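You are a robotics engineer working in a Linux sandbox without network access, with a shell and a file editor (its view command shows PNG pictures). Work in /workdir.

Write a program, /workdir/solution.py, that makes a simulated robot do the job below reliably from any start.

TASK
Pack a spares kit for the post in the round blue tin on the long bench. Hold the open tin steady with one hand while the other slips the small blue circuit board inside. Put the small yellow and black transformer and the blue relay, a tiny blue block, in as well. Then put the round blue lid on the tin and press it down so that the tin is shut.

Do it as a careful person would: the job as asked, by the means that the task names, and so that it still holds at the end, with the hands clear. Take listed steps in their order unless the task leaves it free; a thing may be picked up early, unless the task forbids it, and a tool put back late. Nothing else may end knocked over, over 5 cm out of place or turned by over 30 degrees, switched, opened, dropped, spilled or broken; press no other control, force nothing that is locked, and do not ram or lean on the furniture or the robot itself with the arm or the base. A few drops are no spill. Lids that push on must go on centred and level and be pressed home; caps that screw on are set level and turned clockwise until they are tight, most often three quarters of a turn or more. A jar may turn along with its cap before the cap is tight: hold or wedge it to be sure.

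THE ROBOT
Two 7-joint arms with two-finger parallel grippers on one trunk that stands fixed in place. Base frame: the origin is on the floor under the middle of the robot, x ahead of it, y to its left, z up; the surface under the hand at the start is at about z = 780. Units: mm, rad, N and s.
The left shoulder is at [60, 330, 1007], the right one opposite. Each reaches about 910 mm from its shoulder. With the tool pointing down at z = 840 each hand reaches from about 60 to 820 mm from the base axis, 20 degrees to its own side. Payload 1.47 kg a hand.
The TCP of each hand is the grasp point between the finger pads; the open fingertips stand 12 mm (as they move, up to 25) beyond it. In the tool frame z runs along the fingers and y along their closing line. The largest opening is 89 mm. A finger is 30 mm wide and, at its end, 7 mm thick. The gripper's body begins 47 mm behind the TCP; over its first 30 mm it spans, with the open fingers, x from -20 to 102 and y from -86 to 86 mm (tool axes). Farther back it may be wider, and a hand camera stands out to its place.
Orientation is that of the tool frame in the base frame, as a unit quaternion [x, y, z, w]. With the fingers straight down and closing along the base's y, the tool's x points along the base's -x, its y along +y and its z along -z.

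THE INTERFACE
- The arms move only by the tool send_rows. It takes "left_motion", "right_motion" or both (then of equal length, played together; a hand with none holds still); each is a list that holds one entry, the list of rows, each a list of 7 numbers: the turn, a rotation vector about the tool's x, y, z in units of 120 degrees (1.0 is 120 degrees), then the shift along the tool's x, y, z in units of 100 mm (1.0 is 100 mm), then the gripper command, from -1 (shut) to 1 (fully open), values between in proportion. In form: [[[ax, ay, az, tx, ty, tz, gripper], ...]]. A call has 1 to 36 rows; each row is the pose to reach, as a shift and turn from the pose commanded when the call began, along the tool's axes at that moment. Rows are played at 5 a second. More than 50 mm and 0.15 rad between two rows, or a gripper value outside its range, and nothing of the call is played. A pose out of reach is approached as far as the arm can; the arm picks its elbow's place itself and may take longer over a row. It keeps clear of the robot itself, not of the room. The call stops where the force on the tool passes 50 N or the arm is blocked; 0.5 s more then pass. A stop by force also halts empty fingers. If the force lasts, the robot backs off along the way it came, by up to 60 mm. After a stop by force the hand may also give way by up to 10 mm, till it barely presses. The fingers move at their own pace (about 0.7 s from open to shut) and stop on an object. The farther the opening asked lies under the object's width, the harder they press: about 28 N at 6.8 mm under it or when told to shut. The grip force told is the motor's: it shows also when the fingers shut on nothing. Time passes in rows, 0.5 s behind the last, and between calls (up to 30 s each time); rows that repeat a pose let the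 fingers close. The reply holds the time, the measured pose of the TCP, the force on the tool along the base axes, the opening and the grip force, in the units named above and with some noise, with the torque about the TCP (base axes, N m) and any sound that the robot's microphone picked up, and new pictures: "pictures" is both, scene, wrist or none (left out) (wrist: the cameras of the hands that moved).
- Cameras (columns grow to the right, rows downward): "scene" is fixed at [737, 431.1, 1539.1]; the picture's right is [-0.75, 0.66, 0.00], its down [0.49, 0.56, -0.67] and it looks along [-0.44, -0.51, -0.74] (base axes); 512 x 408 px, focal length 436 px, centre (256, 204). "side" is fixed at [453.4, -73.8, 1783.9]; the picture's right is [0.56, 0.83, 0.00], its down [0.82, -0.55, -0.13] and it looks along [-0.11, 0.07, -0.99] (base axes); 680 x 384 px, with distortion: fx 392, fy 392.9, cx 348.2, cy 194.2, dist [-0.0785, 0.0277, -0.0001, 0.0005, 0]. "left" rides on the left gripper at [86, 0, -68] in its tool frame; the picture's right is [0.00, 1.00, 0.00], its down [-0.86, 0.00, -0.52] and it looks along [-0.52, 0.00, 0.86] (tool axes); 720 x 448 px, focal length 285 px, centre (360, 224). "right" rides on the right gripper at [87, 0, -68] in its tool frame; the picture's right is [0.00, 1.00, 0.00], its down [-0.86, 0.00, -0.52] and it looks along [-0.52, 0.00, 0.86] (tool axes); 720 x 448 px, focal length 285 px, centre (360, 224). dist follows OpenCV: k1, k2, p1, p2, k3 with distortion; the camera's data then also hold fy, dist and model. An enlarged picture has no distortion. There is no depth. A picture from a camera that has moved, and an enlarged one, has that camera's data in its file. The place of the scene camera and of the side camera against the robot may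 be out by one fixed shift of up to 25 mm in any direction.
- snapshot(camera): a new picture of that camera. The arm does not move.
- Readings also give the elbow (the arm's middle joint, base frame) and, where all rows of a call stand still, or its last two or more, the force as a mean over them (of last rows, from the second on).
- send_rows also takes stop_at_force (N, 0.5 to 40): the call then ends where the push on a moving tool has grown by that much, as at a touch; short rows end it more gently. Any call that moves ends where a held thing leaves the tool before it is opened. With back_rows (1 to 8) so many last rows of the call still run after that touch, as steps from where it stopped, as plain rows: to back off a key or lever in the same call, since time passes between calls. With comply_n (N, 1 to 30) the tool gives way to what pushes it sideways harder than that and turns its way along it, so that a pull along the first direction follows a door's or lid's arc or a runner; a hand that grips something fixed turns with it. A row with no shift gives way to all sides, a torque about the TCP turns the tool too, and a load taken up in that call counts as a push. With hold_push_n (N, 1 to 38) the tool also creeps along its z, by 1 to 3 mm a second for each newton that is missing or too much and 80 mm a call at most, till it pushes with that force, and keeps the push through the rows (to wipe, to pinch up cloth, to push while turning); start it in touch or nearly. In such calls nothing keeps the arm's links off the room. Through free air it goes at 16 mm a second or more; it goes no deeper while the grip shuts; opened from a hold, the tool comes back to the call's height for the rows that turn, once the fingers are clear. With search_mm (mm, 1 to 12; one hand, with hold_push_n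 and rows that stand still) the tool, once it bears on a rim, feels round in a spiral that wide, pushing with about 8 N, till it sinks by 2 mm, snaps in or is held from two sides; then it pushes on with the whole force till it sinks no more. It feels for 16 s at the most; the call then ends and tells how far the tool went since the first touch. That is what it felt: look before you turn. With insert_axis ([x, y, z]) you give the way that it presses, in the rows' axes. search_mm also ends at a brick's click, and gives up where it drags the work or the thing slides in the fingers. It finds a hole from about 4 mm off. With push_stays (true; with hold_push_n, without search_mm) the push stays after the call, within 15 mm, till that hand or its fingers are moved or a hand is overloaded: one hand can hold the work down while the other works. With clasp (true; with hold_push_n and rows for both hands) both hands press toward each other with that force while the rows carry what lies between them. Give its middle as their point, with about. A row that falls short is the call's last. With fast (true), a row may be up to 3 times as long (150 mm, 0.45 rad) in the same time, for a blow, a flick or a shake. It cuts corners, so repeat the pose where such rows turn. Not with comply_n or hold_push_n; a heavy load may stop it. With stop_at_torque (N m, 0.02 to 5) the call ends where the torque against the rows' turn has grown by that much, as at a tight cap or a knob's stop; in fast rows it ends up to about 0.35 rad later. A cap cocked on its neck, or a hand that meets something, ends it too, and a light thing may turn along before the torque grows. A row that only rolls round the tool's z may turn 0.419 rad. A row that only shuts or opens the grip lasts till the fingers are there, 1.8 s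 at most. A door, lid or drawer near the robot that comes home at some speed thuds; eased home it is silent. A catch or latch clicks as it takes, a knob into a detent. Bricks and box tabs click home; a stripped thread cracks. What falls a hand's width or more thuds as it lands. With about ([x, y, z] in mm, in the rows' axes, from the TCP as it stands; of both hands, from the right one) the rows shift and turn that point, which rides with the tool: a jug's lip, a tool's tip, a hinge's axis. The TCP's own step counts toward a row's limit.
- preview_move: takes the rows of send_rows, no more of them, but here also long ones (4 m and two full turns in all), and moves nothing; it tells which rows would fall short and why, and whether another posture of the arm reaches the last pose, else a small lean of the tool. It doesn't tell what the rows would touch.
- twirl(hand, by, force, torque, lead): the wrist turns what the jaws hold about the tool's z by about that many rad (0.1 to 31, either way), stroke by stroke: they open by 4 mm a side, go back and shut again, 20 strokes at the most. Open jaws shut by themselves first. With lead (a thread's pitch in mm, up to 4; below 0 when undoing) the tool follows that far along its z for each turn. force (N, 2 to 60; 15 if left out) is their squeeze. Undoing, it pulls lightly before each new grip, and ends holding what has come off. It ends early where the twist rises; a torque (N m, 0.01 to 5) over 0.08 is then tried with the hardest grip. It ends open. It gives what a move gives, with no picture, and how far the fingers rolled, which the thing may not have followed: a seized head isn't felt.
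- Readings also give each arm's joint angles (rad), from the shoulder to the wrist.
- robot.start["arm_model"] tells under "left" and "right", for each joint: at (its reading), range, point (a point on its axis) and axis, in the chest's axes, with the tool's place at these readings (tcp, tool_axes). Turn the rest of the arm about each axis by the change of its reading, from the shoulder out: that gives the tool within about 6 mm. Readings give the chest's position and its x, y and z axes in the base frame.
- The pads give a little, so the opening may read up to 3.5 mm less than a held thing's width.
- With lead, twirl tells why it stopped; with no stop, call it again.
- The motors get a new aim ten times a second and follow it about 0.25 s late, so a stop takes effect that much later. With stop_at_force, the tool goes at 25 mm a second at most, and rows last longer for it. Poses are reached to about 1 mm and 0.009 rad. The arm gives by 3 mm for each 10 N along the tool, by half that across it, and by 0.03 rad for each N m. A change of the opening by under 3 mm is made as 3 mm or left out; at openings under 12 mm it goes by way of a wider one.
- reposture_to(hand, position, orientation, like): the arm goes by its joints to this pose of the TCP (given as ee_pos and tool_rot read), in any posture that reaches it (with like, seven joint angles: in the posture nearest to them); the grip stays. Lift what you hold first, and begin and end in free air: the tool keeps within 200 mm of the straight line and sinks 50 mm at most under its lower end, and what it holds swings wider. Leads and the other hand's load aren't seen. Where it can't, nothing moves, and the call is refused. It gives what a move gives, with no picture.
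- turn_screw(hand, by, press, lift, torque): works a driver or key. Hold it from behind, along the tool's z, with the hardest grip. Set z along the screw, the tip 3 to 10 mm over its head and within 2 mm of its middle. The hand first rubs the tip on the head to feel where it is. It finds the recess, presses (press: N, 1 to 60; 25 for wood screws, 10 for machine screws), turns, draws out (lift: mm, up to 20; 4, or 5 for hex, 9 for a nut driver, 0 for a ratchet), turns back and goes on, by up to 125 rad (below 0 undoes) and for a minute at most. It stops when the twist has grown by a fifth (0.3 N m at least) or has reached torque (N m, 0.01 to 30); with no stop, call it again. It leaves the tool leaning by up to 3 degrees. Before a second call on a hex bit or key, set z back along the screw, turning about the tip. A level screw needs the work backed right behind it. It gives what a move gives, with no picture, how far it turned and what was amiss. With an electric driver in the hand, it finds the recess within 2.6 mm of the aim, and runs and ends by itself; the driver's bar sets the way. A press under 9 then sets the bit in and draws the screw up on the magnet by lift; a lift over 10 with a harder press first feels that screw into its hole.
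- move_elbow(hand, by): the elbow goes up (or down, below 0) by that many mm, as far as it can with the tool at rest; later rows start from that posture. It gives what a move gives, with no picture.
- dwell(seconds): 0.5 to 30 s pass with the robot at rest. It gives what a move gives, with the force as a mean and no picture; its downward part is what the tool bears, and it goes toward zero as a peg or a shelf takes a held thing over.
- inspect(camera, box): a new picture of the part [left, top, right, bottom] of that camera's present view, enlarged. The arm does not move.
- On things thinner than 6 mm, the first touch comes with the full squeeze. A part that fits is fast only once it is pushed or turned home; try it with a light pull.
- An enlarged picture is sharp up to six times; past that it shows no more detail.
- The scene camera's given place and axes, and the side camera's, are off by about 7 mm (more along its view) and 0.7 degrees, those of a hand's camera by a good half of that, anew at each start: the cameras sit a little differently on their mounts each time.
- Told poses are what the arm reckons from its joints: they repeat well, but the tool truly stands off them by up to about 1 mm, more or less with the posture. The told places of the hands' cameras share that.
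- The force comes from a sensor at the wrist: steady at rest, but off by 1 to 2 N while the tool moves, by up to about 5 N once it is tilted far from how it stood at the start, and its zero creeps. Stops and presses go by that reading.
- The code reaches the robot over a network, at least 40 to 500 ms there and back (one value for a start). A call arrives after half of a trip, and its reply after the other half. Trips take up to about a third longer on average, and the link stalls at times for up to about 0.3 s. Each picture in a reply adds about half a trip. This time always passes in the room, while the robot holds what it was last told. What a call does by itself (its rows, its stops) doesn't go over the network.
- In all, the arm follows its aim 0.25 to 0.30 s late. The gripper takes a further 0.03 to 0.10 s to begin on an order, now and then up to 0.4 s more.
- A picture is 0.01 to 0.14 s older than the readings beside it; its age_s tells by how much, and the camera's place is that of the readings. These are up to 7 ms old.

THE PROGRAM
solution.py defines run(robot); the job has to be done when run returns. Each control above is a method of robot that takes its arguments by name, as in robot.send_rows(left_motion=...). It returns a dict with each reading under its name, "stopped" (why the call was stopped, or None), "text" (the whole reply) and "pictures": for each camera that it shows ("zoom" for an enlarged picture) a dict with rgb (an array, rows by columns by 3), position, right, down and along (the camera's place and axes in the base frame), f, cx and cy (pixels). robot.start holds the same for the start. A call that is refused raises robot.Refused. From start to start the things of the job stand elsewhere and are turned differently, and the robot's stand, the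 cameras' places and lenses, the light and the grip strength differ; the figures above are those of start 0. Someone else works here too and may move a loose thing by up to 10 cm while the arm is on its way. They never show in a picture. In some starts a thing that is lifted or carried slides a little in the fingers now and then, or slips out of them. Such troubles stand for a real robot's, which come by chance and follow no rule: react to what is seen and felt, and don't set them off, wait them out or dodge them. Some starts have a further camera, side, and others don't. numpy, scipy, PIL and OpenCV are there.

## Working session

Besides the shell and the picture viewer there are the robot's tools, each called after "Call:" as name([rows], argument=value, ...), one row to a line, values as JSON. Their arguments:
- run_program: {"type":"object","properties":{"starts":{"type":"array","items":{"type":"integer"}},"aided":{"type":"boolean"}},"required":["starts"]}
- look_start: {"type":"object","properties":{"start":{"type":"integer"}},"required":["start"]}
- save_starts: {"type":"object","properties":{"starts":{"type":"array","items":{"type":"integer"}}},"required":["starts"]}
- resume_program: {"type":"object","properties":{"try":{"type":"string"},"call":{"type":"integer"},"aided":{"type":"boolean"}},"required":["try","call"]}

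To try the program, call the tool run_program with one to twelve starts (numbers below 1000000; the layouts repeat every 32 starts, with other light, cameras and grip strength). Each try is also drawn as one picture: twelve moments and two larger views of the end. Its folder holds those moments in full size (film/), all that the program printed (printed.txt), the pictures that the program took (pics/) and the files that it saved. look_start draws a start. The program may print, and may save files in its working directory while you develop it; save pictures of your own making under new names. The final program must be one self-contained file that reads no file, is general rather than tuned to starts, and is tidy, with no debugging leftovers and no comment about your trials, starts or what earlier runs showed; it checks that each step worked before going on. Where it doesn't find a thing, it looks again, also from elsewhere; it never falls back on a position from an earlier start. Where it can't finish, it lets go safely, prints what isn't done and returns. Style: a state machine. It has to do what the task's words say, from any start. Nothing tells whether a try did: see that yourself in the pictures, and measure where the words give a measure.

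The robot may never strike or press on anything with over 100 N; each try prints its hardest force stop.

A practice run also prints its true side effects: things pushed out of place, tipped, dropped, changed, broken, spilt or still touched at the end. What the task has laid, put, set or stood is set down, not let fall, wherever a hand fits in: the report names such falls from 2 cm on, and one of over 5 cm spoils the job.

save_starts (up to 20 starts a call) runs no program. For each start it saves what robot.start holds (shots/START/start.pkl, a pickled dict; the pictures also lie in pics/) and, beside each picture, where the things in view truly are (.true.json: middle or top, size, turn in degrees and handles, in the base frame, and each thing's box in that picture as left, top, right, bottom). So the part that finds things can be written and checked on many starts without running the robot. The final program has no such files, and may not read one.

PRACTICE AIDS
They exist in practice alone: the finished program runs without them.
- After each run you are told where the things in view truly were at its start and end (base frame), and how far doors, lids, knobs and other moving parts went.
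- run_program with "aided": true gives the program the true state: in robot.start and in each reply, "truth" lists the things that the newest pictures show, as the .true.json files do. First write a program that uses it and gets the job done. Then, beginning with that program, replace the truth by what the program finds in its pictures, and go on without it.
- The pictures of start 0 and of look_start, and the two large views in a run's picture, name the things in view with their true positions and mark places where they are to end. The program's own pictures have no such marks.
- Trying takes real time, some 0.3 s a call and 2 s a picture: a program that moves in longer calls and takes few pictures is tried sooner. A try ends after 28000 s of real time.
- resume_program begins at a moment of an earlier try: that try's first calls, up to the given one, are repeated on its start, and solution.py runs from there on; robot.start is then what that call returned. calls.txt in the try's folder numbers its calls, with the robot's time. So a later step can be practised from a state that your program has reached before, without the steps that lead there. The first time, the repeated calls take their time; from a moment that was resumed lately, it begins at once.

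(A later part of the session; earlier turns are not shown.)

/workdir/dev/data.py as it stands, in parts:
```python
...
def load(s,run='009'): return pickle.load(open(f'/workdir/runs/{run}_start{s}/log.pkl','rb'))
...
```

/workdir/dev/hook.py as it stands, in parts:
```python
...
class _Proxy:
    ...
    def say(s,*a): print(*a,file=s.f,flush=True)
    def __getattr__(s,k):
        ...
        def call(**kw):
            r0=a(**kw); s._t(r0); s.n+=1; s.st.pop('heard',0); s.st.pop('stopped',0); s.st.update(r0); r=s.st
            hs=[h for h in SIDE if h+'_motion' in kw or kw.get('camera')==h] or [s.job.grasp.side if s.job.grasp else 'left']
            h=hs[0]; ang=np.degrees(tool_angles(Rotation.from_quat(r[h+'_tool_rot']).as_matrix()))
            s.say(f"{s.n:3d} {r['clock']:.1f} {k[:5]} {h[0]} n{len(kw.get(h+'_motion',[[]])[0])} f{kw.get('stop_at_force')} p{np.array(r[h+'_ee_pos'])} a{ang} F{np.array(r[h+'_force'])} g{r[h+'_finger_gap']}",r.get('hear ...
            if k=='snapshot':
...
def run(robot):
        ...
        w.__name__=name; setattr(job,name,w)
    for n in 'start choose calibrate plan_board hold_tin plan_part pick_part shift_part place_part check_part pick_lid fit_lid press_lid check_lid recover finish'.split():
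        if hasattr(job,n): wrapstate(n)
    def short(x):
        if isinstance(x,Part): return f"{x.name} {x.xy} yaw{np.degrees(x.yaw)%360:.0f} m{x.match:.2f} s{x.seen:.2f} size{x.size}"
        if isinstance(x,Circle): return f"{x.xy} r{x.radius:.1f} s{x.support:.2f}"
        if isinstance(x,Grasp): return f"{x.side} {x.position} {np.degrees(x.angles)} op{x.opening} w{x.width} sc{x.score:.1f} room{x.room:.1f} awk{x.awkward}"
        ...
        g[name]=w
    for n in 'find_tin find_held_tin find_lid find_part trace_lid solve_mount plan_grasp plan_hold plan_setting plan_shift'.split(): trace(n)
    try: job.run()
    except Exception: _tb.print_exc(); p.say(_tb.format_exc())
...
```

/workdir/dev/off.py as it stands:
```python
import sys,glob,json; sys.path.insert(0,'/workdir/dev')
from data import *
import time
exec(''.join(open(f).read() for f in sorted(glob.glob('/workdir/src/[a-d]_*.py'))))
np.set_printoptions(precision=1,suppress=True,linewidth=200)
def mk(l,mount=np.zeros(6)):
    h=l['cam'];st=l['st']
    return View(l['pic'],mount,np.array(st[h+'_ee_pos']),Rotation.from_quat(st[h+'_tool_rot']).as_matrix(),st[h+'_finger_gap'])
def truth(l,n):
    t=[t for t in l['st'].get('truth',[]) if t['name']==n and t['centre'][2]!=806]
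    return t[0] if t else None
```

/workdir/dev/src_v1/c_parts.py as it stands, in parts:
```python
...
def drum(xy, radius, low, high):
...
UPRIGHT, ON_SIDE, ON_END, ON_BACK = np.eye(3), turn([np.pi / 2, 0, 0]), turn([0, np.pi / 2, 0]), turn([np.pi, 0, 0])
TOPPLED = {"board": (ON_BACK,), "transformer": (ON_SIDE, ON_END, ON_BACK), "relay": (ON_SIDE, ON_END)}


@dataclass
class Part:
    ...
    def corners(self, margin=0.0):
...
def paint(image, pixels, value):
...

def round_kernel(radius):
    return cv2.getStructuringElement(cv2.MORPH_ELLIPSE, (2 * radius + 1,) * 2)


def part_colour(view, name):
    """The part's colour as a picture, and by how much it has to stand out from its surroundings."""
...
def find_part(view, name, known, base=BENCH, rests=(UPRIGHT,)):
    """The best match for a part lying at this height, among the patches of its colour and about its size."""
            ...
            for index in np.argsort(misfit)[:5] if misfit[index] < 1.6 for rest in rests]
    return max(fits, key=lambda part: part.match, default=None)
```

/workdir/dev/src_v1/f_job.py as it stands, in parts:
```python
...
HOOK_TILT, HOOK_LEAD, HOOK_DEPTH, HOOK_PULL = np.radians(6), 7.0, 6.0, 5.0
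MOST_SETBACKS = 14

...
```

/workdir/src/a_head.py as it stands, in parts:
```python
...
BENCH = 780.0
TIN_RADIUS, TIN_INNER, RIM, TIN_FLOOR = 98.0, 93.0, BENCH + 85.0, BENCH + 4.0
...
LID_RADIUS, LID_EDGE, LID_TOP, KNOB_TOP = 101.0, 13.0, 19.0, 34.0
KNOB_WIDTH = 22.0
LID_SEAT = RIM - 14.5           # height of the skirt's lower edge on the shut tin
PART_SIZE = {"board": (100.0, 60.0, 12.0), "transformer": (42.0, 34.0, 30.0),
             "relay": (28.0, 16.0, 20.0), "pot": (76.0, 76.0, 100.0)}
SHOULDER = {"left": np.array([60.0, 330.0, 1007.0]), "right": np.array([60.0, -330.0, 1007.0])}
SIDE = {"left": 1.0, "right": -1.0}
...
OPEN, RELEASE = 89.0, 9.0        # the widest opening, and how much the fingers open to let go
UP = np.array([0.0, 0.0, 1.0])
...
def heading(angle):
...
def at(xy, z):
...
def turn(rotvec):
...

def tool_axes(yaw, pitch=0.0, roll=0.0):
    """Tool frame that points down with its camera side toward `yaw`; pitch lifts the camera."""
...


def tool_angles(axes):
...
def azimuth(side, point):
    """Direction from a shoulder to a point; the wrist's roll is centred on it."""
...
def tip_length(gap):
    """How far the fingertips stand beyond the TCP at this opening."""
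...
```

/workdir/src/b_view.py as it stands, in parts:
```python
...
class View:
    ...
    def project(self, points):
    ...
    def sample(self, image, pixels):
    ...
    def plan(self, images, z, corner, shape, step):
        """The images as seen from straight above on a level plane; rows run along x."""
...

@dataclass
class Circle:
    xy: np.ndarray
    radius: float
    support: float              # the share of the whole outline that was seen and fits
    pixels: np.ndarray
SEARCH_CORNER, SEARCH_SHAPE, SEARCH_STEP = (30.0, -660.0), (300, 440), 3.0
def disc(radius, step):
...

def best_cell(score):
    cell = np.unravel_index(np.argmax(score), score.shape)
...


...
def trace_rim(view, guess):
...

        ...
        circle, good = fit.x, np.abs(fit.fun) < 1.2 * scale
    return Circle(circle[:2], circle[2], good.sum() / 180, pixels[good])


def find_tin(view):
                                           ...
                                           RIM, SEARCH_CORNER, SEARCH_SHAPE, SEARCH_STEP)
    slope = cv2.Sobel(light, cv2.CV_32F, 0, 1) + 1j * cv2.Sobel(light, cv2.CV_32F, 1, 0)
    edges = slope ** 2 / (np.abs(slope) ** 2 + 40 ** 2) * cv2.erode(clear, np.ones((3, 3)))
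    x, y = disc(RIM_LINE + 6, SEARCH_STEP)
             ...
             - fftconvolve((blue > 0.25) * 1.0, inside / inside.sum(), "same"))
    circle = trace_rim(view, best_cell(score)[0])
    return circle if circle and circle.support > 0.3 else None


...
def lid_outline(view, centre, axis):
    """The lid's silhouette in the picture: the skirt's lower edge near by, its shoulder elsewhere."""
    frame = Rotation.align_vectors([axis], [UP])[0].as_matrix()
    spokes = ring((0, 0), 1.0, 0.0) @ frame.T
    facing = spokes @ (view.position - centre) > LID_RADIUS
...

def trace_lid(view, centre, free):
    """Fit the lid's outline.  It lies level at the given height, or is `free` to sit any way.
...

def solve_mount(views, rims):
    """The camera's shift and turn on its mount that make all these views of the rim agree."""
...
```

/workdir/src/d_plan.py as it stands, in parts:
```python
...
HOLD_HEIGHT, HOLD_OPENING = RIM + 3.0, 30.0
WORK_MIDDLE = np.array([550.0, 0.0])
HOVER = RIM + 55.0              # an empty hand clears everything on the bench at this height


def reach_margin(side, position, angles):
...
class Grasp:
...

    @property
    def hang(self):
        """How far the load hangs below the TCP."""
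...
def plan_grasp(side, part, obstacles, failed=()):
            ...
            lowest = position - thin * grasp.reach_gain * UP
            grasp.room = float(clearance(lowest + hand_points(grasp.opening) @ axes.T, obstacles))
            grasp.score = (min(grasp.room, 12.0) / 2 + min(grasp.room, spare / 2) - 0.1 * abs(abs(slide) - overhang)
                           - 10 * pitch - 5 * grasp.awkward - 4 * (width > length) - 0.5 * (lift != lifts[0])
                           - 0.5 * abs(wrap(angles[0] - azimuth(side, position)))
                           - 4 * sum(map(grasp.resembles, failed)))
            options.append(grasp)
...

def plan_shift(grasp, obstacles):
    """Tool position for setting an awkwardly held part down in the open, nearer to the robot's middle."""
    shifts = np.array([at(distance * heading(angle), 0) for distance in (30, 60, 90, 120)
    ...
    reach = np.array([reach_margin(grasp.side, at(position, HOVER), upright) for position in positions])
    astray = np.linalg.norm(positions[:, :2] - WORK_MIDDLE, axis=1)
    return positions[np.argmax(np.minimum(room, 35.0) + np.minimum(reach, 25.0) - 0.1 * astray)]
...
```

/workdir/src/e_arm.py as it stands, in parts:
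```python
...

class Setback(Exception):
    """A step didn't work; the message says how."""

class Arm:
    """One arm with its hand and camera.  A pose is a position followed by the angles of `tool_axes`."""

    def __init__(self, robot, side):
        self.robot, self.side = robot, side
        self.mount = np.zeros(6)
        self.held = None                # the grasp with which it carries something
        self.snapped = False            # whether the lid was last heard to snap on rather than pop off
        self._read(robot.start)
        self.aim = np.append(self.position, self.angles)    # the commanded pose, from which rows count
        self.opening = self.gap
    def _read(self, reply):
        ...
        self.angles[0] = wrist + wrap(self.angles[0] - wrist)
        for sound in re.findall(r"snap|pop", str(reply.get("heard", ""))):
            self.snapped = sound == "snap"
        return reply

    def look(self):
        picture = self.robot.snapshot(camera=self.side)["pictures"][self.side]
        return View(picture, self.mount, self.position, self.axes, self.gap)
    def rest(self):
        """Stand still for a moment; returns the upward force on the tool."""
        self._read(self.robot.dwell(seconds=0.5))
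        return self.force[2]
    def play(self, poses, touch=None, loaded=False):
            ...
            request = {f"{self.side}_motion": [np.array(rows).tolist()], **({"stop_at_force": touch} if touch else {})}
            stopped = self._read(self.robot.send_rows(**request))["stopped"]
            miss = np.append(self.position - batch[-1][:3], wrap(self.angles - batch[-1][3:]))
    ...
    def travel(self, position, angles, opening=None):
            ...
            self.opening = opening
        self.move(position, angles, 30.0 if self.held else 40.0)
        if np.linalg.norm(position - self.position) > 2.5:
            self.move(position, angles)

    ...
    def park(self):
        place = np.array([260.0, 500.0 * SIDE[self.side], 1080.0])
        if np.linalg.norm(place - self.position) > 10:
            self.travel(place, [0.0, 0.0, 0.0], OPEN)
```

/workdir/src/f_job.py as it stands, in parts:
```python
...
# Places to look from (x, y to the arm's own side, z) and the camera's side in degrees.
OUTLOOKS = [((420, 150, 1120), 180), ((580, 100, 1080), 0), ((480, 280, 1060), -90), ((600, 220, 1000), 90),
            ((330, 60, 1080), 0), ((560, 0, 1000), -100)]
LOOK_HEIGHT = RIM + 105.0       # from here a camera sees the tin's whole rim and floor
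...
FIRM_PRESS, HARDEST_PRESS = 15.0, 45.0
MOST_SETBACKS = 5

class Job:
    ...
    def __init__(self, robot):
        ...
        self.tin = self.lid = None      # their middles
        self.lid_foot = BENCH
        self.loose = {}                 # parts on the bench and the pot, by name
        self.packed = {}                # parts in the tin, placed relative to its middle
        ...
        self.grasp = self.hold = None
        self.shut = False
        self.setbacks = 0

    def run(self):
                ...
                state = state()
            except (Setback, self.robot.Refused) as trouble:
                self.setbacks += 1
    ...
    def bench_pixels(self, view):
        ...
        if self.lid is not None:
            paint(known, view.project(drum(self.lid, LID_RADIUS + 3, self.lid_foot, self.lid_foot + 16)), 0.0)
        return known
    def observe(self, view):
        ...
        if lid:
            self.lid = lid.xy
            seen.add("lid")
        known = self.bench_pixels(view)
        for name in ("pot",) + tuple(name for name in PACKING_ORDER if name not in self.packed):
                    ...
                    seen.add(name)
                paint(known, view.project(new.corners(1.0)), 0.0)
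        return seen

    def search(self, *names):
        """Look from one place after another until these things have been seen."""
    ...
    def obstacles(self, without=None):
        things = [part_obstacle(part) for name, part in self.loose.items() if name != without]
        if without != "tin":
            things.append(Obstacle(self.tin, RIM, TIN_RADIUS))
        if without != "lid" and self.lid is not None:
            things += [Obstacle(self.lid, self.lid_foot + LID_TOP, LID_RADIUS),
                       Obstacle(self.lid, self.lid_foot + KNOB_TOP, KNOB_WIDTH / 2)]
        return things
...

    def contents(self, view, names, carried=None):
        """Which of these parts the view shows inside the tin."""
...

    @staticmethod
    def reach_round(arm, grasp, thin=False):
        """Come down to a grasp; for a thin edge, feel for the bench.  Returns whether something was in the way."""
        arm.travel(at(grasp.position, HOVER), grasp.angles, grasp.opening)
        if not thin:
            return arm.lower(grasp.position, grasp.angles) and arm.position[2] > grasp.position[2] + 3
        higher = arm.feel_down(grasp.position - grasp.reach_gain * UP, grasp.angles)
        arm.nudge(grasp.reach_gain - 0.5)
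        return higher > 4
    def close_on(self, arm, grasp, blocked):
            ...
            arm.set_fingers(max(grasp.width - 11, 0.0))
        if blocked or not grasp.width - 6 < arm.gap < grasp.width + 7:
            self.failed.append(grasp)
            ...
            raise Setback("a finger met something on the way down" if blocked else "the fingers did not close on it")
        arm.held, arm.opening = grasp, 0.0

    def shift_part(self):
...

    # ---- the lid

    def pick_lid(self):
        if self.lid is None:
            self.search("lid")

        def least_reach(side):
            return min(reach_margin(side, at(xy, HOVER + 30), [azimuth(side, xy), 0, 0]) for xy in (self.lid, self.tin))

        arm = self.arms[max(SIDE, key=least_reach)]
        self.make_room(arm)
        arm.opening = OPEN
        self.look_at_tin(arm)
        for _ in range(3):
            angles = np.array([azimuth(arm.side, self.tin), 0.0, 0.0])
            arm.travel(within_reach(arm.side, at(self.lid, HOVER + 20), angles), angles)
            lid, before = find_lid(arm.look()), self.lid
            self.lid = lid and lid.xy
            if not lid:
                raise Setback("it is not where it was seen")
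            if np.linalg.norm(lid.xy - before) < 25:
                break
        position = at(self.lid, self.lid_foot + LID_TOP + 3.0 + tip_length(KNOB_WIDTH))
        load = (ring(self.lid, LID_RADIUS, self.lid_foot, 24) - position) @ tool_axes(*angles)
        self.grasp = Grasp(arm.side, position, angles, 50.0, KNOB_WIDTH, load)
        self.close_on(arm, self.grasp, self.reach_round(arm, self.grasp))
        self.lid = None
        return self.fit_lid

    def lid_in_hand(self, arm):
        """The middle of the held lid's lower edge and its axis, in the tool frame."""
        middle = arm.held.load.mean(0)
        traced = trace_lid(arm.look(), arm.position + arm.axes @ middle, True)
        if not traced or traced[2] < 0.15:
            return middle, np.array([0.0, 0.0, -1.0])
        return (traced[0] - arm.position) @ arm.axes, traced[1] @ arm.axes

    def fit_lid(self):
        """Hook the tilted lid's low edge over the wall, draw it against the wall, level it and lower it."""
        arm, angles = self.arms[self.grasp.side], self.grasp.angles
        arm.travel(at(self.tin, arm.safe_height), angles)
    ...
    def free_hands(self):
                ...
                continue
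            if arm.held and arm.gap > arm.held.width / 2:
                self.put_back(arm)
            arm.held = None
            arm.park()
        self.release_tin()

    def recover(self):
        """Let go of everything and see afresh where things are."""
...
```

```bash
cd /workdir && cp -r src dev/src_v2 && python - <<'E'
import re
def sub(f,a,b,n=1):
    s=open(f).read(); assert s.count(a)>=1,(f,a); assert n!=1 or s.count(a)==1,(f,a,s.count(a)); open(f,'w').write(s.replace(a,b))

# ---- vision: multi-view lid trace
f='src/b_view.py'
s=open(f).read()
i=s.index('def trace_lid'); j=s.index('def solve_mount')
s=s[:i]+'''def fit_lid_pose(views, edges, centre, axis, softness, free=True):
    """Fit the lid to edge pixels of each view; unless it is `free`, it keeps its height and tilt.

    Returns the middle of the skirt's lower edge, the lid's axis and the miss of each pixel.
    """
    def unpack(p):
        return (centre + p[:3], turn(at(p[3:], 0) / LID_RADIUS) @ axis) if free else (centre + at(p, 0), axis)

    def misses(p):
        return np.concatenate([lid_miss(view, pixels, *unpack(p)) for view, pixels in zip(views, edges)] + [0.02 * p])

    fit = least_squares(misses, np.zeros(5 if free else 2), loss="cauchy", f_scale=softness)
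    return *unpack(fit.x), np.abs(fit.fun[:-len(fit.x)])


def trace_lid(views, centre, axis=UP, free=True):
    """Draw the lid's outline onto the blue edges near it.  Returns its pose and the share of the outline that fits."""
    scale = (views[0].position[2] - centre[2] - LID_EDGE) / views[0].f
    for reach, softness in ((round(14 / scale), 3.0), (round(5 / scale), 1.0), (3.0, 0.6)):
        peaks = [outline_peaks(view, lid_outline(view, centre, axis), reach, blue_edge(view)) for view in views]
        edges = [pixels[strength > 0.02] for pixels, strength in peaks]
        if min(map(len, edges)) < 30:
            return centre, axis, 0.0
        centre, axis, misses = fit_lid_pose(views, edges, centre, axis, softness * max(scale, 0.6), free)
    return centre, axis, np.sum(misses < 2.0 * max(scale, 0.6)) / (180 * len(views))


def blue_disc(view, z):
    """The middle of the best blue disc of the lid's size at this height with little blue round it, and its score."""
    blue, clear = view.plan([np.clip((view.blue - 0.06) / 0.1, 0, 1), view.clear], z,
                            SEARCH_CORNER, SEARCH_SHAPE, SEARCH_STEP)
    x, y = disc(LID_RADIUS + 25, SEARCH_STEP)
    inside, around = np.hypot(x, y) < LID_RADIUS, np.abs(np.hypot(x, y) - LID_RADIUS - 14) < 10
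    return best_cell(fftconvolve((2 * blue - 1) * clear, inside / inside.sum(), "same")
                     - fftconvolve(blue * clear, around / around.sum(), "same"))


def find_lid(view):
    """The middle of the lid where it lies flat on the bench."""
    xy, fill = blue_disc(view, BENCH + LID_EDGE / 2)
    if fill < 0.4:
        return None
    centre, _, support = trace_lid([view], at(xy, BENCH), free=False)
    return centre[:2] if support > 0.35 else None


def find_tilted_lid(views, near):
    """The lid's pose and support however it lies near this place, perhaps on the tin or leaning against it."""
    edges = []
    for view in views:
        mask = cv2.morphologyEx(((view.blue > 0.12) * view.clear).astype(np.uint8), cv2.MORPH_OPEN, round_kernel(3))
        patches = cv2.findContours(mask, cv2.RETR_EXTERNAL, cv2.CHAIN_APPROX_NONE)[0]
        pixels = np.concatenate([np.zeros((0, 2))] + [patch[::5, 0] for patch in patches if len(patch) > 200])
        edges.append(pixels[view.sample(cv2.erode(view.clear, round_kernel(3)), pixels) > 0.99])
    guesses = [(at(near, height), UP) for height in (BENCH, RIM)]
    guesses += [(at(near, BENCH + 55), turn(at(heading(way), 0) / 2) @ UP) for way in np.arange(6) * np.pi / 3]
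    fits = [trace_lid(views, *fit_lid_pose(views, edges, *guess, 6.0)[:2]) for guess in guesses]
    return max(fits, key=lambda fit: fit[2])


'''+s[j:]
s=s.replace('''def best_cell(score):''','''def round_kernel(radius):
    return cv2.getStructuringElement(cv2.MORPH_ELLIPSE, (2 * radius + 1,) * 2)


def best_cell(score):''')
s=s.replace('''@dataclass
class Circle:
    xy: np.ndarray
    radius: float
    support''','''@dataclass
class Rim:
    xy: np.ndarray
    support''').replace("return Circle(circle[:2], circle[2], good.sum() / 180, pixels[good])","return Rim(circle[:2], good.sum() / 180, pixels[good])")
s=s.replace('''    circle = trace_rim(view, best_cell(score)[0])
    return circle if circle and circle.support > 0.3 else None''','''    rim = trace_rim(view, best_cell(score)[0])
    return rim if rim and rim.support > 0.3 else None''')
open(f,'w').write(s)

f='src/c_parts.py'
sub(f,'''def round_kernel(radius):
    return cv2.getStructuringElement(cv2.MORPH_ELLIPSE, (2 * radius + 1,) * 2)


''','')
sub(f,'''    return max(fits, key=lambda part: part.match, default=None)''','''    return max(fits, key=lambda part: part.match * (1.0 if part.rest is UPRIGHT else 0.88), default=None)''')
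E
python - <<'E'
import sys; sys.path.insert(0,'/workdir/dev')
from off import *
L=load(18,'017')
for l in L:
    t=truth(l,'transformer')
    if not t or l['tag'] not in('pick_part','choose','recover'): continue
    v=mk(l,l['mount']); out=[]
    for r in (UPRIGHT,)+TOPPLED['transformer']:
        p=find_part(v,'transformer',v.clear,BENCH,(r,))
        out.append(f"{p.match:.2f}/{np.linalg.norm(p.xy-t['centre'][:2]):.0f}" if p else '-')
    print(l['n'],l['tag'],out)
print(truth(L[-1],'lid'))
E
```

```text
39 pick_part ['0.74/1', '0.57/12', '0.68/4', '0.75/4']
46 pick_part ['0.76/2', '0.61/23', '0.66/12', '0.76/3']
66 pick_part ['0.83/2', '0.43/14', '0.86/1', '0.83/2']
70 pick_part ['-', '-', '-', '-']
77 recover ['0.77/0', '0.64/13', '0.72/3', '0.76/1']
81 recover ['0.32/472', '0.40/472', '0.52/470', '0.32/472']
84 pick_part ['0.82/1', '0.44/419', '0.86/1', '0.83/2']
87 pick_part ['0.81/1', '0.63/18', '0.62/11', '0.82/3']
94 recover ['0.75/1', '0.63/14', '0.72/3', '0.75/1']
98 recover ['0.33/470', '0.39/471', '0.52/469', '0.33/470']
101 pick_part ['0.83/2', '0.45/11', '0.86/1', '0.84/2']
104 pick_part ['0.82/1', '0.63/17', '0.59/7', '0.84/2']
111 recover ['0.77/1', '0.64/15', '0.71/4', '0.76/1']
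115 recover ['0.33/471', '0.40/471', '0.52/469', '0.33/471']
118 pick_part ['0.83/1', '0.44/15', '0.87/1', '0.84/1']
122 pick_part ['0.76/2', '0.58/18', '0.64/12', '0.79/3']
129 recover ['0.77/1', '0.64/13', '0.72/3', '0.77/2']
133 recover ['0.33/468', '0.39/468', '0.53/467', '0.32/461']
136 pick_part ['0.82/1', '0.43/15', '0.85/2', '0.83/2']
140 pick_part ['0.79/2', '0.61/18', '0.63/9', '0.81/2']
147 recover ['0.78/1', '0.65/14', '0.70/3', '0.77/1']
151 recover ['0.31/468', '0.39/468', '0.49/466', '0.29/455']
154 pick_part ['0.81/3', '0.44/13', '0.86/1', '0.83/3']
157 pick_part ['0.83/2', '0.64/15', '0.61/6', '0.84/6']
{'name': 'lid', 'centre': [400.0, 250.0, 797.0], 'size': [202.0, 202.0, 34.0], 'yaw': -180.0, 'tilt': 0, 'foot_top_z': [780.0, 814.0], 'handles': [[400.0, 250.0, 809.0]]}
```

```bash
cd /workdir && python - <<'E'
def sub(f,a,b):
    s=open(f).read(); assert s.count(a)==1,(f,a,s.count(a)); open(f,'w').write(s.replace(a,b))
f='src/c_parts.py'
sub(f,'''    return max(fits, key=lambda part: part.match * (1.0 if part.rest is UPRIGHT else 0.88), default=None)''',
'''    fits = [part if part.rest is UPRIGHT else replace(part, match=TOPPLED_ODDS * part.match) for part in fits]
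    return max(fits, key=lambda part: part.match, default=None)''')
sub(f,'''"relay": (ON_SIDE, ON_END)}
''','''"relay": (ON_SIDE, ON_END)}
TOPPLED_ODDS = 0.88             # a toppled pose has to fit clearly better than the upright one
''')

f='src/d_plan.py'
sub(f,'''WORK_MIDDLE = np.array([550.0, 0.0])
''','''WORK_MIDDLE = np.array([550.0, 0.0])
WORK_BOUNDS = np.array([800.0, 370.0])      # beyond this x and y stand the wall and tall equipment
''')
sub(f,'''            grasp.room = float(clearance(lowest + hand_points(grasp.opening) @ axes.T, obstacles))
''','''            hand = lowest + hand_points(grasp.opening) @ axes.T
            grasp.room = float(clearance(hand, obstacles))
''')
sub(f,'''                           - 4 * sum(map(grasp.resembles, failed)))''','''                           - 0.2 * max((hand[:, :2] - WORK_BOUNDS).max(), 0.0)
                           - 4 * sum(map(grasp.resembles, failed)))''')

f='src/e_arm.py'
sub(f,'''class Arm:
    """One arm with its hand and camera.  A pose is a position followed by the angles of `tool_axes`."""

    def __init__(self, robot, side):
        self.robot, self.side = robot, side
        self.mount = np.zeros(6)
        self.held = None                # the grasp with which it carries something
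        self.snapped = False            # whether the lid was last heard to snap on rather than pop off
        self._read(robot.start)
''','''class Link:
    """Passes calls on to the robot and listens to the sounds in its replies."""

    def __init__(self, robot):
        self.robot = robot
        self.snapped = False            # whether the lid was last heard to snap on rather than pop off

    def call(self, control, **arguments):
        try:
            reply = getattr(self.robot, control)(**arguments)
        except self.robot.Refused as refusal:
            raise Setback(f"{control} was refused: {refusal}") from refusal
        for sound in re.findall(r"snap|pop", str(reply.get("heard", ""))):
            self.snapped = sound == "snap"
        return reply


class Arm:
    """One arm with its hand and camera.  A pose is a position followed by the angles of `tool_axes`."""

    def __init__(self, link, side):
        self.link, self.side = link, side
        self.mount = np.zeros(6)
        self.held = None                # the grasp with which it carries something
        self._read(link.robot.start)
''')
sub(f,'''        for sound in re.findall(r"snap|pop", str(reply.get("heard", ""))):
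            self.snapped = sound == "snap"
        return reply

    def look(self):
        picture = self.robot.snapshot(camera=self.side)["pictures"][self.side]''','''        self.elbow = np.array(reply[f"{self.side}_elbow"], float) - SHOULDER[self.side]
        return reply

    def look(self):
        picture = self.link.call("snapshot", camera=self.side)["pictures"][self.side]''')
sub(f,'self._read(self.robot.dwell(seconds=0.5))','self._read(self.link.call("dwell", seconds=0.5))')
sub(f,'self._read(self.robot.send_rows(**request))','self._read(self.link.call("send_rows", **request))')
sub(f,'''        self.move(position, angles, 30.0 if self.held else 40.0)
        if np.linalg.norm''','''        self.move(position, angles, 30.0 if self.held else 40.0)
        self.raise_elbow()
        if np.linalg.norm''')
sub(f,'''    @property
    def safe_height(self):''','''    def raise_elbow(self):
        """Bring back up an elbow that has sagged outward, before the forearm can reach anything beside the arm."""
        outward = heading(azimuth(self.side, self.position) + SIDE[self.side] * np.pi / 2)
        if self.elbow[:2] @ outward > ELBOW_PLAY:
            self._read(self.link.call("move_elbow", hand=self.side, by=300))
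            self.aim = np.append(self.position, self.angles)

    @property
    def safe_height(self):''')
sub(f,'''        place = np.array([260.0, 500.0 * SIDE[self.side], 1080.0])
        if np.linalg.norm(place - self.position) > 10:
            self.travel(place, [0.0, 0.0, 0.0], OPEN)''','''        if np.linalg.norm(PARK[self.side] - self.position) > 10:
            self.travel(PARK[self.side], [0.0, 0.0, 0.0], OPEN)''')
sub(f,'''class Setback(Exception):''','''PARK = {"left": np.array([270.0, 330.0, 1100.0]), "right": np.array([260.0, -480.0, 1100.0])}
ELBOW_PLAY = 50.0


class Setback(Exception):''')
E
sed -n 1,25p src/e_arm.py
```

```text
# --------------------------------------------------------------------- motion

PARK = {"left": np.array([270.0, 330.0, 1100.0]), "right": np.array([260.0, -480.0, 1100.0])}
ELBOW_PLAY = 50.0


class Setback(Exception):
    """A step didn't work; the message says how."""


class Link:
    """Passes calls on to the robot and listens to the sounds in its replies."""

    def __init__(self, robot):
        self.robot = robot
        self.snapped = False            # whether the lid was last heard to snap on rather than pop off

    def call(self, control, **arguments):
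        try:
            reply = getattr(self.robot, control)(**arguments)
        except self.robot.Refused as refusal:
            raise Setback(f"{control} was refused: {refusal}") from refusal
        for sound in re.findall(r"snap|pop", str(reply.get("heard", ""))):
```

```bash
cd /workdir && for d in runs/016_start* runs/017_start*; do awk '/== check_lid/{f=1} f&&/trace_lid/{print FILENAME, $0; f=0}' $d/dbg.txt; done; python dev/lg.py 017 14 '== press_lid' 0 22 | cut -c1-150
```

```text
runs/016_start1/dbg.txt        trace_lid [343.9 -46.3 852.8] [0.023 0.03  0.999] 0.8777777777777778
runs/016_start3/dbg.txt        trace_lid [301.3 -83.5 852. ] [ 0.016 -0.01   1.   ] 0.9222222222222223
runs/016_start4/dbg.txt        trace_lid [ 335.2 -100.   852.8] [ 0.015 -0.006  1.   ] 0.9611111111111111
runs/016_start5/dbg.txt        trace_lid [ 342.7 -110.1  853.1] [ 0.021 -0.01   1.   ] 0.8888888888888888
runs/016_start6/dbg.txt        trace_lid [ 338.3 -166.8  853.4] [0.019 0.041 0.999] 0.85
runs/016_start7/dbg.txt        trace_lid [407.3 -27.3 852.2] [-0.005 -0.008  1.   ] 0.8722222222222222
runs/017_start12/dbg.txt        trace_lid [343.1 -69.4 853.3] [0.024 0.038 0.999] 0.8611111111111112
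runs/017_start13/dbg.txt        trace_lid [366.  -38.4 854.2] [ 0.038 -0.001  0.999] 0.8277777777777777
runs/017_start14/dbg.txt        trace_lid [309.6 -97.  853. ] [ 0.015 -0.006  1.   ] 0.9833333333333333
runs/017_start15/dbg.txt        trace_lid [ 377.5 -110.7  853.9] [0.038 0.002 0.999] 0.7666666666666667
runs/017_start16/dbg.txt        trace_lid [318.2 -43.  853.4] [ 0.017 -0.009  1.   ] 0.8833333333333333
runs/017_start17/dbg.txt        trace_lid [ 359.2 -131.4  854.6] [0.028 0.01  1.   ] 0.85
runs/017_start19/dbg.txt        trace_lid [479.4 -61.4 852.6] [ 0.008 -0.008  1.   ] 1.0
runs/017_start9/dbg.txt        trace_lid [448.4 -38.4 853.2] [0.016 0.001 1.   ] 0.8944444444444445
----- 14
== press_lid lid
136 269.0 l n2 p[307.2 -97.3 922.9] a[-60.3 0.4 0.2] F[ 0.1 0. -0.4] g45.1 
137 270.6 l n3 p[307.2 -97.3 923. ] a[-60.3 0.4 0.2] F[ 0. -0.1 -0.4] g0.0 
138 271.7 dwell l n0 p[307.2 -97.3 923. ] a[-60.3 0.4 0.2] F[-0.1 -0.1 -0.3] g0.0 
139 272.9 l n2 f4.0 p[308.3 -95.9 916.5] a[-60.3 -0. 0. ] F[ 0.1 -0.1 -0.5] g0.0 
140 275.2 l n13 f3.0 p[308.4 -96.3 910.7] a[-60.3 -0.1 0.1] F[ 0.1 -0.2 0.3] g0.0 TOUCH8
141 276.2 dwell l n0 p[308.4 -96.3 910.7] a[-60.3 -0.1 0.1] F[0. 0.1 0.3] g0.0 
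142 277.3 l n2 p[308.7 -96.6 910.5] a[-60.3 0.1 0.1] F[-0.6 1.3 4.7] g0.0 
143 278.4 dwell l n0 p[308.8 -96.6 910.5] a[-60.3 0.1 0.1] F[-0.5 1.2 4.8] g0.0 
144 279.4 l n2 p[308.6 -96.5 909.7] a[-60.3 0.1 0.2] F[-1.7 4. 10.9] g0.0 snap 
145 280.5 dwell l n0 p[308.7 -96.6 909.7] a[-60.3 0.2 0.1] F[-1.6 4.2 10.9] g0.0 
146 281.3 l n1 p[308.9 -96.9 909.7] a[-60.3 0.1 0.1] F[-2.8 4.7 12.5] g0.0 
147 282.4 dwell l n0 p[308.9 -97. 909.7] a[-60.3 0.2 0.1] F[-2.7 4.7 12.4] g0.0 
148 283.3 l n1 p[308.9 -97. 909.7] a[-60.3 0.1 0.2] F[-2. 4.9 13.7] g0.0 
149 284.3 dwell l n0 p[308.7 -96.8 909.4] a[-60.3 0.1 0.2] F[-2. 4.8 13.7] g0.0 
150 286.6 l n8 p[308.1 -96. 915.4] a[-60.3 -0.1 0.1] F[ 0. -0.2 -0.4] g0.0 
== check_lid lid
151 287.4 l n1 p[307.8 -95.8 919.6] a[-60.3 -0.1 0.1] F[ 0. 0. -0.4] g0.0 
152 288.7 l n3 p[308.3 -95.7 999.7] a[-60.3 0.1 0.1] F[ 0. 0. -0.3] g88.5 
153 288.7 snaps l n0 p[308.3 -95.7 999.7] a[-60.3 0.1 0.1] F[ 0. 0. -0.3] g88.5 
 T [(timing , [313, -68, 790], -101, 0), (biscuit, [309, -97, 822], 171, 0), (transfo, [301, -147, 799], -101, 0), (relay, [364, -103, 794], -7, 0), (
 trace_lid [309.6 -97. 853. ] [ 0.015 -0.006 1. ] 0.9833333333333333
== finish lid
```

```bash
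cd /workdir && python - <<'E'
def sub(f,a,b):
    s=open(f).read(); assert s.count(a)==1,(f,a,s.count(a)); open(f,'w').write(s.replace(a,b))
f='src/d_plan.py'
sub(f,'''def plan_shift(grasp, obstacles):
    """Tool position for setting an awkwardly held part down in the open, nearer to the robot's middle."""''','''def knob_grasp(side, centre, axis, yaw):
    """The lid's knob, taken along the lid's axis."""
    height = LID_TOP + 3.0 + tip_length(KNOB_WIDTH)
    angles = tool_angles(tilt_onto(axis) @ tool_axes(yaw))
    return Grasp(side, centre + height * axis, angles, 50.0, KNOB_WIDTH, ring((0, 0), LID_RADIUS, height, 24))


def plan_shift(grasp, obstacles, goal=WORK_MIDDLE):
    """Tool position for setting a held thing down in the open, a little way off and near the goal."""''')
sub(f,'positions[:, :2] - WORK_MIDDLE','positions[:, :2] - goal')
f='src/a_head.py'
sub(f,'''def tool_axes(''','''def tilt_onto(axis):
    """The least turn that takes the vertical onto this axis."""
    return Rotation.align_vectors([axis], [UP])[0].as_matrix()


def slope(axis):
    return float(np.arccos(np.clip(axis[2], -1.0, 1.0)))


def tool_axes(''')
f='src/b_view.py'
sub(f,'''    frame = Rotation.align_vectors([axis], [UP])[0].as_matrix()
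    spokes = ring((0, 0), 1.0, 0.0) @ frame.T''','''    spokes = ring((0, 0), 1.0, 0.0) @ tilt_onto(axis).T''')
sub(f,'''    slope = cv2.Sobel(light, cv2.CV_32F, 0, 1) + 1j * cv2.Sobel(light, cv2.CV_32F, 1, 0)
    edges = slope ** 2 / (np.abs(slope) ** 2 + 40 ** 2)''','''    gradient = cv2.Sobel(light, cv2.CV_32F, 0, 1) + 1j * cv2.Sobel(light, cv2.CV_32F, 1, 0)
    edges = gradient ** 2 / (np.abs(gradient) ** 2 + 40 ** 2)''')
sub(f,'''def find_tilted_lid(views, near):
    """The lid's pose and support however it lies near this place, perhaps on the tin or leaning against it."""
    edges = []''','''def find_tilted_lid(views):
    """The lid's pose and support however it lies, perhaps on the tin or leaning against it."""
    near, _ = max((blue_disc(view, RIM - 25) for view in views), key=lambda found: found[1])
    edges = []''')

f='src/e_arm.py'
sub(f,'''            self.travel(PARK[self.side], [0.0, 0.0, 0.0], OPEN)''','''            self.rise(HOVER)
            if reach_margin(self.side, at(self.aim, OVER_ALL), self.aim[3:]) > 0:
                self.rise(OVER_ALL)
            self.travel(PARK[self.side], [0.0, 0.0, 0.0], OPEN)''')
sub('src/d_plan.py','''HOVER = RIM + 55.0              # an empty hand clears everything on the bench at this height
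''','''HOVER = RIM + 55.0              # an empty hand clears everything on the bench at this height
OVER_ALL = RIM + 135.0          # and at this one also a lid that leans on the tin
''')

f='src/f_job.py'
s=open(f).read()
i=s.index('    # ---- the lid'); 
s=s[:i]+'''    # ---- the lid

    def call_lid_arm(self, *places):
        """Put to work the arm that best reaches all these places."""
        def least_reach(side):
            return min(reach_margin(side, at(xy, HOVER + 30), [azimuth(side, xy), 0, 0]) for xy in places)

        self.worker = self.arms[max(SIDE, key=least_reach)]
        self.make_room(self.worker)
        self.worker.opening = OPEN
        return self.worker

    def pick_lid(self):
        if self.lid is None:
            self.search("lid")
        arm = self.call_lid_arm(self.lid, self.tin)
        self.look_at_tin(arm)
        angles = [azimuth(arm.side, self.tin), 0.0, 0.0]
        for _ in range(3):
            arm.travel(within_reach(arm.side, at(self.lid, HOVER + 20), angles), angles)
            before, found = self.lid, find_lid(arm.look())
            if found is None:
                raise Setback("it is not where it was seen")
            self.lid = self.lid_home = found
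            if np.linalg.norm(found - before) < 25:
                break
        self.grasp = knob_grasp(arm.side, at(self.lid, BENCH), UP, angles[0])
        self.close_on(arm, self.grasp, self.reach_round(arm, self.grasp))
        return self.fit_lid

    @staticmethod
    def lid_in_hand(arm):
        """The middle of the held lid's lower edge and its axis, in the tool frame."""
        middle = arm.held.load.mean(0)
        centre, axis, support = trace_lid([arm.look()], arm.position + arm.axes @ middle)
        return ((centre - arm.position) @ arm.axes, axis @ arm.axes) if support > 0.15 else (middle, -UP)

    def fit_lid(self):
        """Hook the tilted lid's low edge over the wall, draw it against the wall, level it and lower it."""
        arm, angles = self.worker, self.grasp.angles
        arm.travel(at(self.tin, arm.safe_height), angles)
        middle, axis = self.lid_in_hand(arm)
        level = tilt_onto(tool_axes(*angles) @ axis).T @ tool_axes(*angles)
        low_side = at(heading(angles[0] - np.pi / 2), 0)

        def pose(lead, height, tilt):
            tilted = turn(np.cross(UP, low_side) * tilt)
            low_point = at(self.tin, RIM + height) + (lead + LID_RADIUS) * low_side
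            return np.append(low_point - tilted @ (LID_RADIUS * low_side + level @ middle), tool_angles(tilted @ level))

        def sweep(start, end, count):
            return [pose(*values) for values in np.linspace(start, end, count + 1)[1:]]

        poised, dipped = (HOOK_LEAD, 14.0, HOOK_TILT), (HOOK_LEAD, -HOOK_DEPTH, HOOK_TILT)
        hooked, levelled = (-HOOK_PULL, -HOOK_DEPTH, HOOK_TILT), (-HOOK_PULL, -HOOK_DEPTH, 0.0)
        eased = (1.5 - HOOK_PULL, -HOOK_DEPTH - 2, 0.0)
        seated = pose(eased[0], LID_SEAT - RIM, 0.0)
        touched = (arm.lower(*np.split(pose(*poised), 2)) or arm.play(sweep(poised, dipped, 8), 4.0)
                   or arm.play(sweep(dipped, hooked, 6), 10.0)
                   or arm.play(sweep(hooked, levelled, 7) + [pose(*eased)], 10.0)
                   or arm.move(seated[:3] - 6 * UP, seated[3:], 1.0, 4.0))
        if not self.link.snapped and (not touched or arm.position[2] > seated[2] + 8):
            raise Setback("it did not go over the rim")
        self.lid = (arm.position + arm.axes @ middle)[:2]
        arm.held = None
        arm.set_fingers(45.0)
        return self.press_lid

    def press_lid(self):
        """Press on the knob with shut fingertips, harder and harder until the lid snaps home."""
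        arm, angles = self.worker, [azimuth(self.worker.side, self.lid), 0.0, 0.0]
        knob = at(self.lid, LID_SEAT + KNOB_TOP + tip_length(0.0))
        arm.travel(knob + 16 * UP, angles)
        arm.set_fingers(0.0)
        unloaded = arm.rest()
        self.pressed = True
        if abs(arm.feel_down(knob, angles)) > 5:
            raise Setback("the knob is not at the height of a seated lid")
        touch = arm.aim[2]
        for _ in range(12):
            missing = (FIRM_PRESS if self.link.snapped else HARDEST_PRESS) - (arm.rest() - unloaded)
            if missing < 1.5:
                break
            arm.nudge(-0.3 * min(missing, 12.0))
        arm.nudge(touch + 5 - arm.aim[2])
        if not self.link.snapped:
            raise Setback("it did not snap home")
        return self.check_lid

    def check_lid(self):
        """See from two sides how the lid lies, and go on from there."""
        arm = self.call_lid_arm(self.lid)
        for _ in range(3):
            views = [self.look_down(arm, self.lid, swing) for swing in (1.2, -1.2)]
            centre, axis, support = find_tilted_lid(views)
            if support < 0.3:
                self.search("lid")
                continue
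            moved, self.lid = np.linalg.norm(centre[:2] - self.lid), centre[:2]
            if moved < 50:
                break
        else:
            raise Setback("it does not show clearly")
        level = slope(axis) < np.radians(3)
        if self.link.snapped or level and abs(centre[2] - LID_SEAT) < 5 and not self.pressed:
            self.shut = self.pressed and self.link.snapped
            return self.finish if self.shut else self.press_lid
        if level and abs(centre[2] - BENCH) < 7:
            return self.choose
        self.grasp = knob_grasp(arm.side, centre, axis, azimuth(arm.side, centre))
        return self.shift_lid

    def shift_lid(self):
        """Take a lid that lies askew off the tin and lay it on the bench again."""
        arm, grasp = self.worker, self.grasp
        start = grasp.position - 50 * tool_axes(*grasp.angles)[:, 2]
        arm.travel(at(start, OVER_ALL + 40), grasp.angles, grasp.opening)
        self.close_on(arm, grasp, arm.lower(start, grasp.angles) or arm.lower(grasp.position, grasp.angles))
        self.pressed = False
        height = arm.safe_height
        arm.held = knob_grasp(arm.side, at(self.lid_home, BENCH), UP, azimuth(arm.side, self.lid_home))
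        arm.held.position = plan_shift(arm.held, self.obstacles("lid"), self.lid_home)
        arm.rise(height)
        arm.move(at(arm.aim, height), arm.held.angles)
        self.put_back(arm)
        self.lid = arm.position[:2]
        return self.check_lid

    # ---- setbacks and the end

    @staticmethod
    def put_back(arm):
        """Set down on the bench what a hand carries, at the place of its grasp."""
        grasp = arm.held
        arm.travel(at(grasp.position, arm.safe_height), grasp.angles)
        arm.feel_down(grasp.position, grasp.angles)
        arm.let_go()
        arm.rise(max(HOVER, arm.aim[2] + 30))

    def free_hands(self):
        for arm in self.arms.values():
            if self.hold and arm.side == self.hold.side:
                continue
            if arm.held and arm.gap > arm.held.width / 2:
                self.put_back(arm)
                arm.held = True
            if arm.held and self.task == "lid":
                self.lid = arm.position[:2]
            arm.held = None
            arm.park()
        self.release_tin()

    def recover(self):
        """Let go of everything and see afresh where things are."""
        self.free_hands()
        if self.task == "lid" and self.lid is not None:
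            return self.check_lid
        self.search("tin")
        if self.task in PACKING_ORDER and self.task not in self.packed:
            self.tumbled.add(self.task)
            arm = self.arms["right" if self.tin[1] < 0 else "left"]
            self.make_room(arm)
            view, _ = self.look_at_tin(arm)
            self.packed.update(self.contents(view, [*self.packed, self.task]))
        return self.choose

    def finish(self):
        self.free_hands()
        return None


def run(robot):
    Job(robot).run()
'''
s=s.replace('''            if arm.held and arm.gap > arm.held.width / 2:
                self.put_back(arm)
                arm.held = True
            if arm.held and self.task == "lid":
                self.lid = arm.position[:2]
            arm.held = None
''','''            if arm.held:
                if arm.gap > arm.held.width / 2:
                    self.put_back(arm)
                arm.held = None
                if self.task == "lid":
                    self.lid = arm.position[:2]
''')
open(f,'w').write(s)
sub(f,'''        self.robot = robot
        self.arms = {side: Arm(robot, side) for side in SIDE}
''','''        self.link = Link(robot)
        self.arms = {side: Arm(self.link, side) for side in SIDE}
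        self.worker = None              # the arm that handles the lid
''')
sub(f,'''        self.lid_foot = BENCH
''','''        self.lid_home = None            # where the lid lay on the bench
''')
sub(f,'''        self.shut = False
''','''        self.pressed = self.shut = False
''')
sub(f,'except (Setback, self.robot.Refused) as trouble','except Setback as trouble')
sub(f,'drum(self.lid, LID_RADIUS + 3, self.lid_foot, self.lid_foot + 16)','drum(self.lid, LID_RADIUS + 3, BENCH, BENCH + 16)')
sub(f,'''        if lid:
            self.lid = lid.xy
''','''        if lid is not None:
            self.lid = self.lid_home = lid
''')
sub(f,'''                paint(known, view.project(new.corners(1.0)), 0.0)
        return seen''','''                paint(known, view.project(new.corners(1.0)), 0.0)
            elif old and name == "pot":
                paint(known, view.project(old.corners(3.0)), 0.0)
        return seen''')
sub(f,'''        if without != "tin":
''','''        if without != "tin" and self.tin is not None:
''')
sub(f,'''            things += [Obstacle(self.lid, self.lid_foot + LID_TOP, LID_RADIUS),
                       Obstacle(self.lid, self.lid_foot + KNOB_TOP, KNOB_WIDTH / 2)]''','''            things += [Obstacle(self.lid, BENCH + LID_TOP, LID_RADIUS),
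                       Obstacle(self.lid, BENCH + KNOB_TOP, KNOB_WIDTH / 2)]''')
sub(f,'''    def contents(self, view''','''    @staticmethod
    def look_down(arm, xy, swing):
        """A view of a place from high up, with the camera well to one side of it."""
        angles = [azimuth(arm.side, xy) + swing, 0.0, 0.0]
        arm.travel(within_reach(arm.side, at(xy + 30 * heading(angles[0]), OVER_ALL + 70), angles), angles)
        return arm.look()

    def contents(self, view''')
sub(f,'''((480, 280, 1060), -90), ((600, 220, 1000), 90),
            ((330, 60, 1080), 0), ((560, 0, 1000), -100)]''','''((450, 230, 1100), -90), ((600, 160, 1020), 90),
            ((330, 60, 1080), 0), ((560, 0, 1000), -100)]''')
sub(f,'MOST_SETBACKS = 5','MOST_SETBACKS = 14')
sub(f,'''        if blocked or not grasp.width - 6 < arm.gap < grasp.width + 7:''','''        widths = [width for width in PART_SIZE.get(self.task, [grasp.width]) if width - 6 < arm.gap < width + 7]
        if blocked or not widths or arm.gap < arm.opening + 2:''')
sub(f,'''        arm.held, arm.opening = grasp, 0.0
''','''        grasp.width = min(widths, key=lambda width: abs(width - arm.gap - 1))
        arm.held, arm.opening = grasp, 0.0
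''')
E
grep -n "opening + 2" -B6 -A8 src/f_job.py
```

```text
296-        return higher > 4
297-
298-    def close_on(self, arm, grasp, blocked):
299-        if not blocked:
300-            arm.set_fingers(max(grasp.width - 11, 0.0))
301-        widths = [width for width in PART_SIZE.get(self.task, [grasp.width]) if width - 6 < arm.gap < width + 7]
302:        if blocked or not widths or arm.gap < arm.opening + 2:
303-            self.failed.append(grasp)
304-            arm.set_fingers(grasp.opening)
305-            raise Setback("a finger met something on the way down" if blocked else "the fingers did not close on it")
306-        grasp.width = min(widths, key=lambda width: abs(width - arm.gap - 1))
307-        arm.held, arm.opening = grasp, 0.0
308-
309-    def shift_part(self):
310-        """Set the part down in the open, where it is easy to take."""
```

```bash
cd /workdir && python - <<'E'
def sub(f,a,b):
    s=open(f).read(); assert s.count(a)==1,(f,a,s.count(a)); open(f,'w').write(s.replace(a,b))
f='src/f_job.py'
sub(f,'''        self.pressed = False
        height = arm.safe_height''','''        height = arm.safe_height''')
sub(f,'''        arm, angles = self.worker, self.grasp.angles
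        arm.travel(at(self.tin, arm.safe_height), angles)''','''        arm, angles = self.worker, self.grasp.angles
        self.pressed = False
        arm.travel(at(self.tin, arm.safe_height), angles)''')
f='dev/hook.py'
sub(f,"isinstance(x,Circle): return f\"{x.xy} r{x.radius:.1f} s{x.support:.2f}\"","isinstance(x,Rim): return f\"{x.xy} s{x.support:.2f}\"\n        if isinstance(x,float): return f'{x:.2f}'")
sub(f,"press_lid check_lid recover","press_lid check_lid shift_lid recover")
sub(f,"find_part trace_lid solve_mount","find_part find_tilted_lid solve_mount")
sub(f,"or kw.get('camera')==h]","or h in(kw.get('camera'),kw.get('hand'))]")
sub(f,"""g{r[h+'_finger_gap']}",r.get""","""g{r[h+'_finger_gap']}",('ELBOW',np.array(r[h+'_joint angles'])[:3],r[h+'_elbow']) if k=='move_elbow' else '',r.get""")
sub(f,"    try: job.run()","""    lih=job.lid_in_hand
    def lih2(arm):
        r=lih(arm); p.say('       lid_in_hand',short(r)); return r
    job.lid_in_hand=lih2
    if 'EXTRA' in g: g['EXTRA'](job,p)
    try: job.run()""")
E
cat > mk.sh <<'E'
#!/bin/bash
cd /workdir
if [ "$1" = final ]; then cat src/*.py > solution.py; else cat src/*.py dev/hook.py ${1:+dev/$1} > solution.py; fi
python -m py_compile solution.py && wc -l solution.py; python -m pyflakes solution.py 2>/dev/null
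E
cat > dev/k1.py <<'E'

# experiment: skip the parts, and lay the lid askew near the tin several times to exercise the lid recovery
MOST_SETBACKS=30
def EXTRA(job,p):
    rng=np.random.default_rng(int(abs(job.arms['left'].position[0]*10)))
    todo=[25,60,105,140,180]; rng.shuffle(todo); todo=todo[:4]
    fit=job.fit_lid
    def fit_lid():
        if not todo: return fit()
        arm=job.worker; d=todo.pop(); way=job.lid_home-job.tin; way=heading(np.arctan2(way[1],way[0])+rng.uniform(-.3,.3))
        arm.travel(at(job.tin+d*way,arm.safe_height),job.grasp.angles)
        p.say('== DROP',d); arm.opening=60; h=arm.held; arm.held=None; arm.play([arm.aim]*3); arm.set_fingers(0); arm.held=h
        raise Setback('test drop')
    job.fit_lid=fit_lid
E
./mk.sh k1.py
```

```text
1469 solution.py
```

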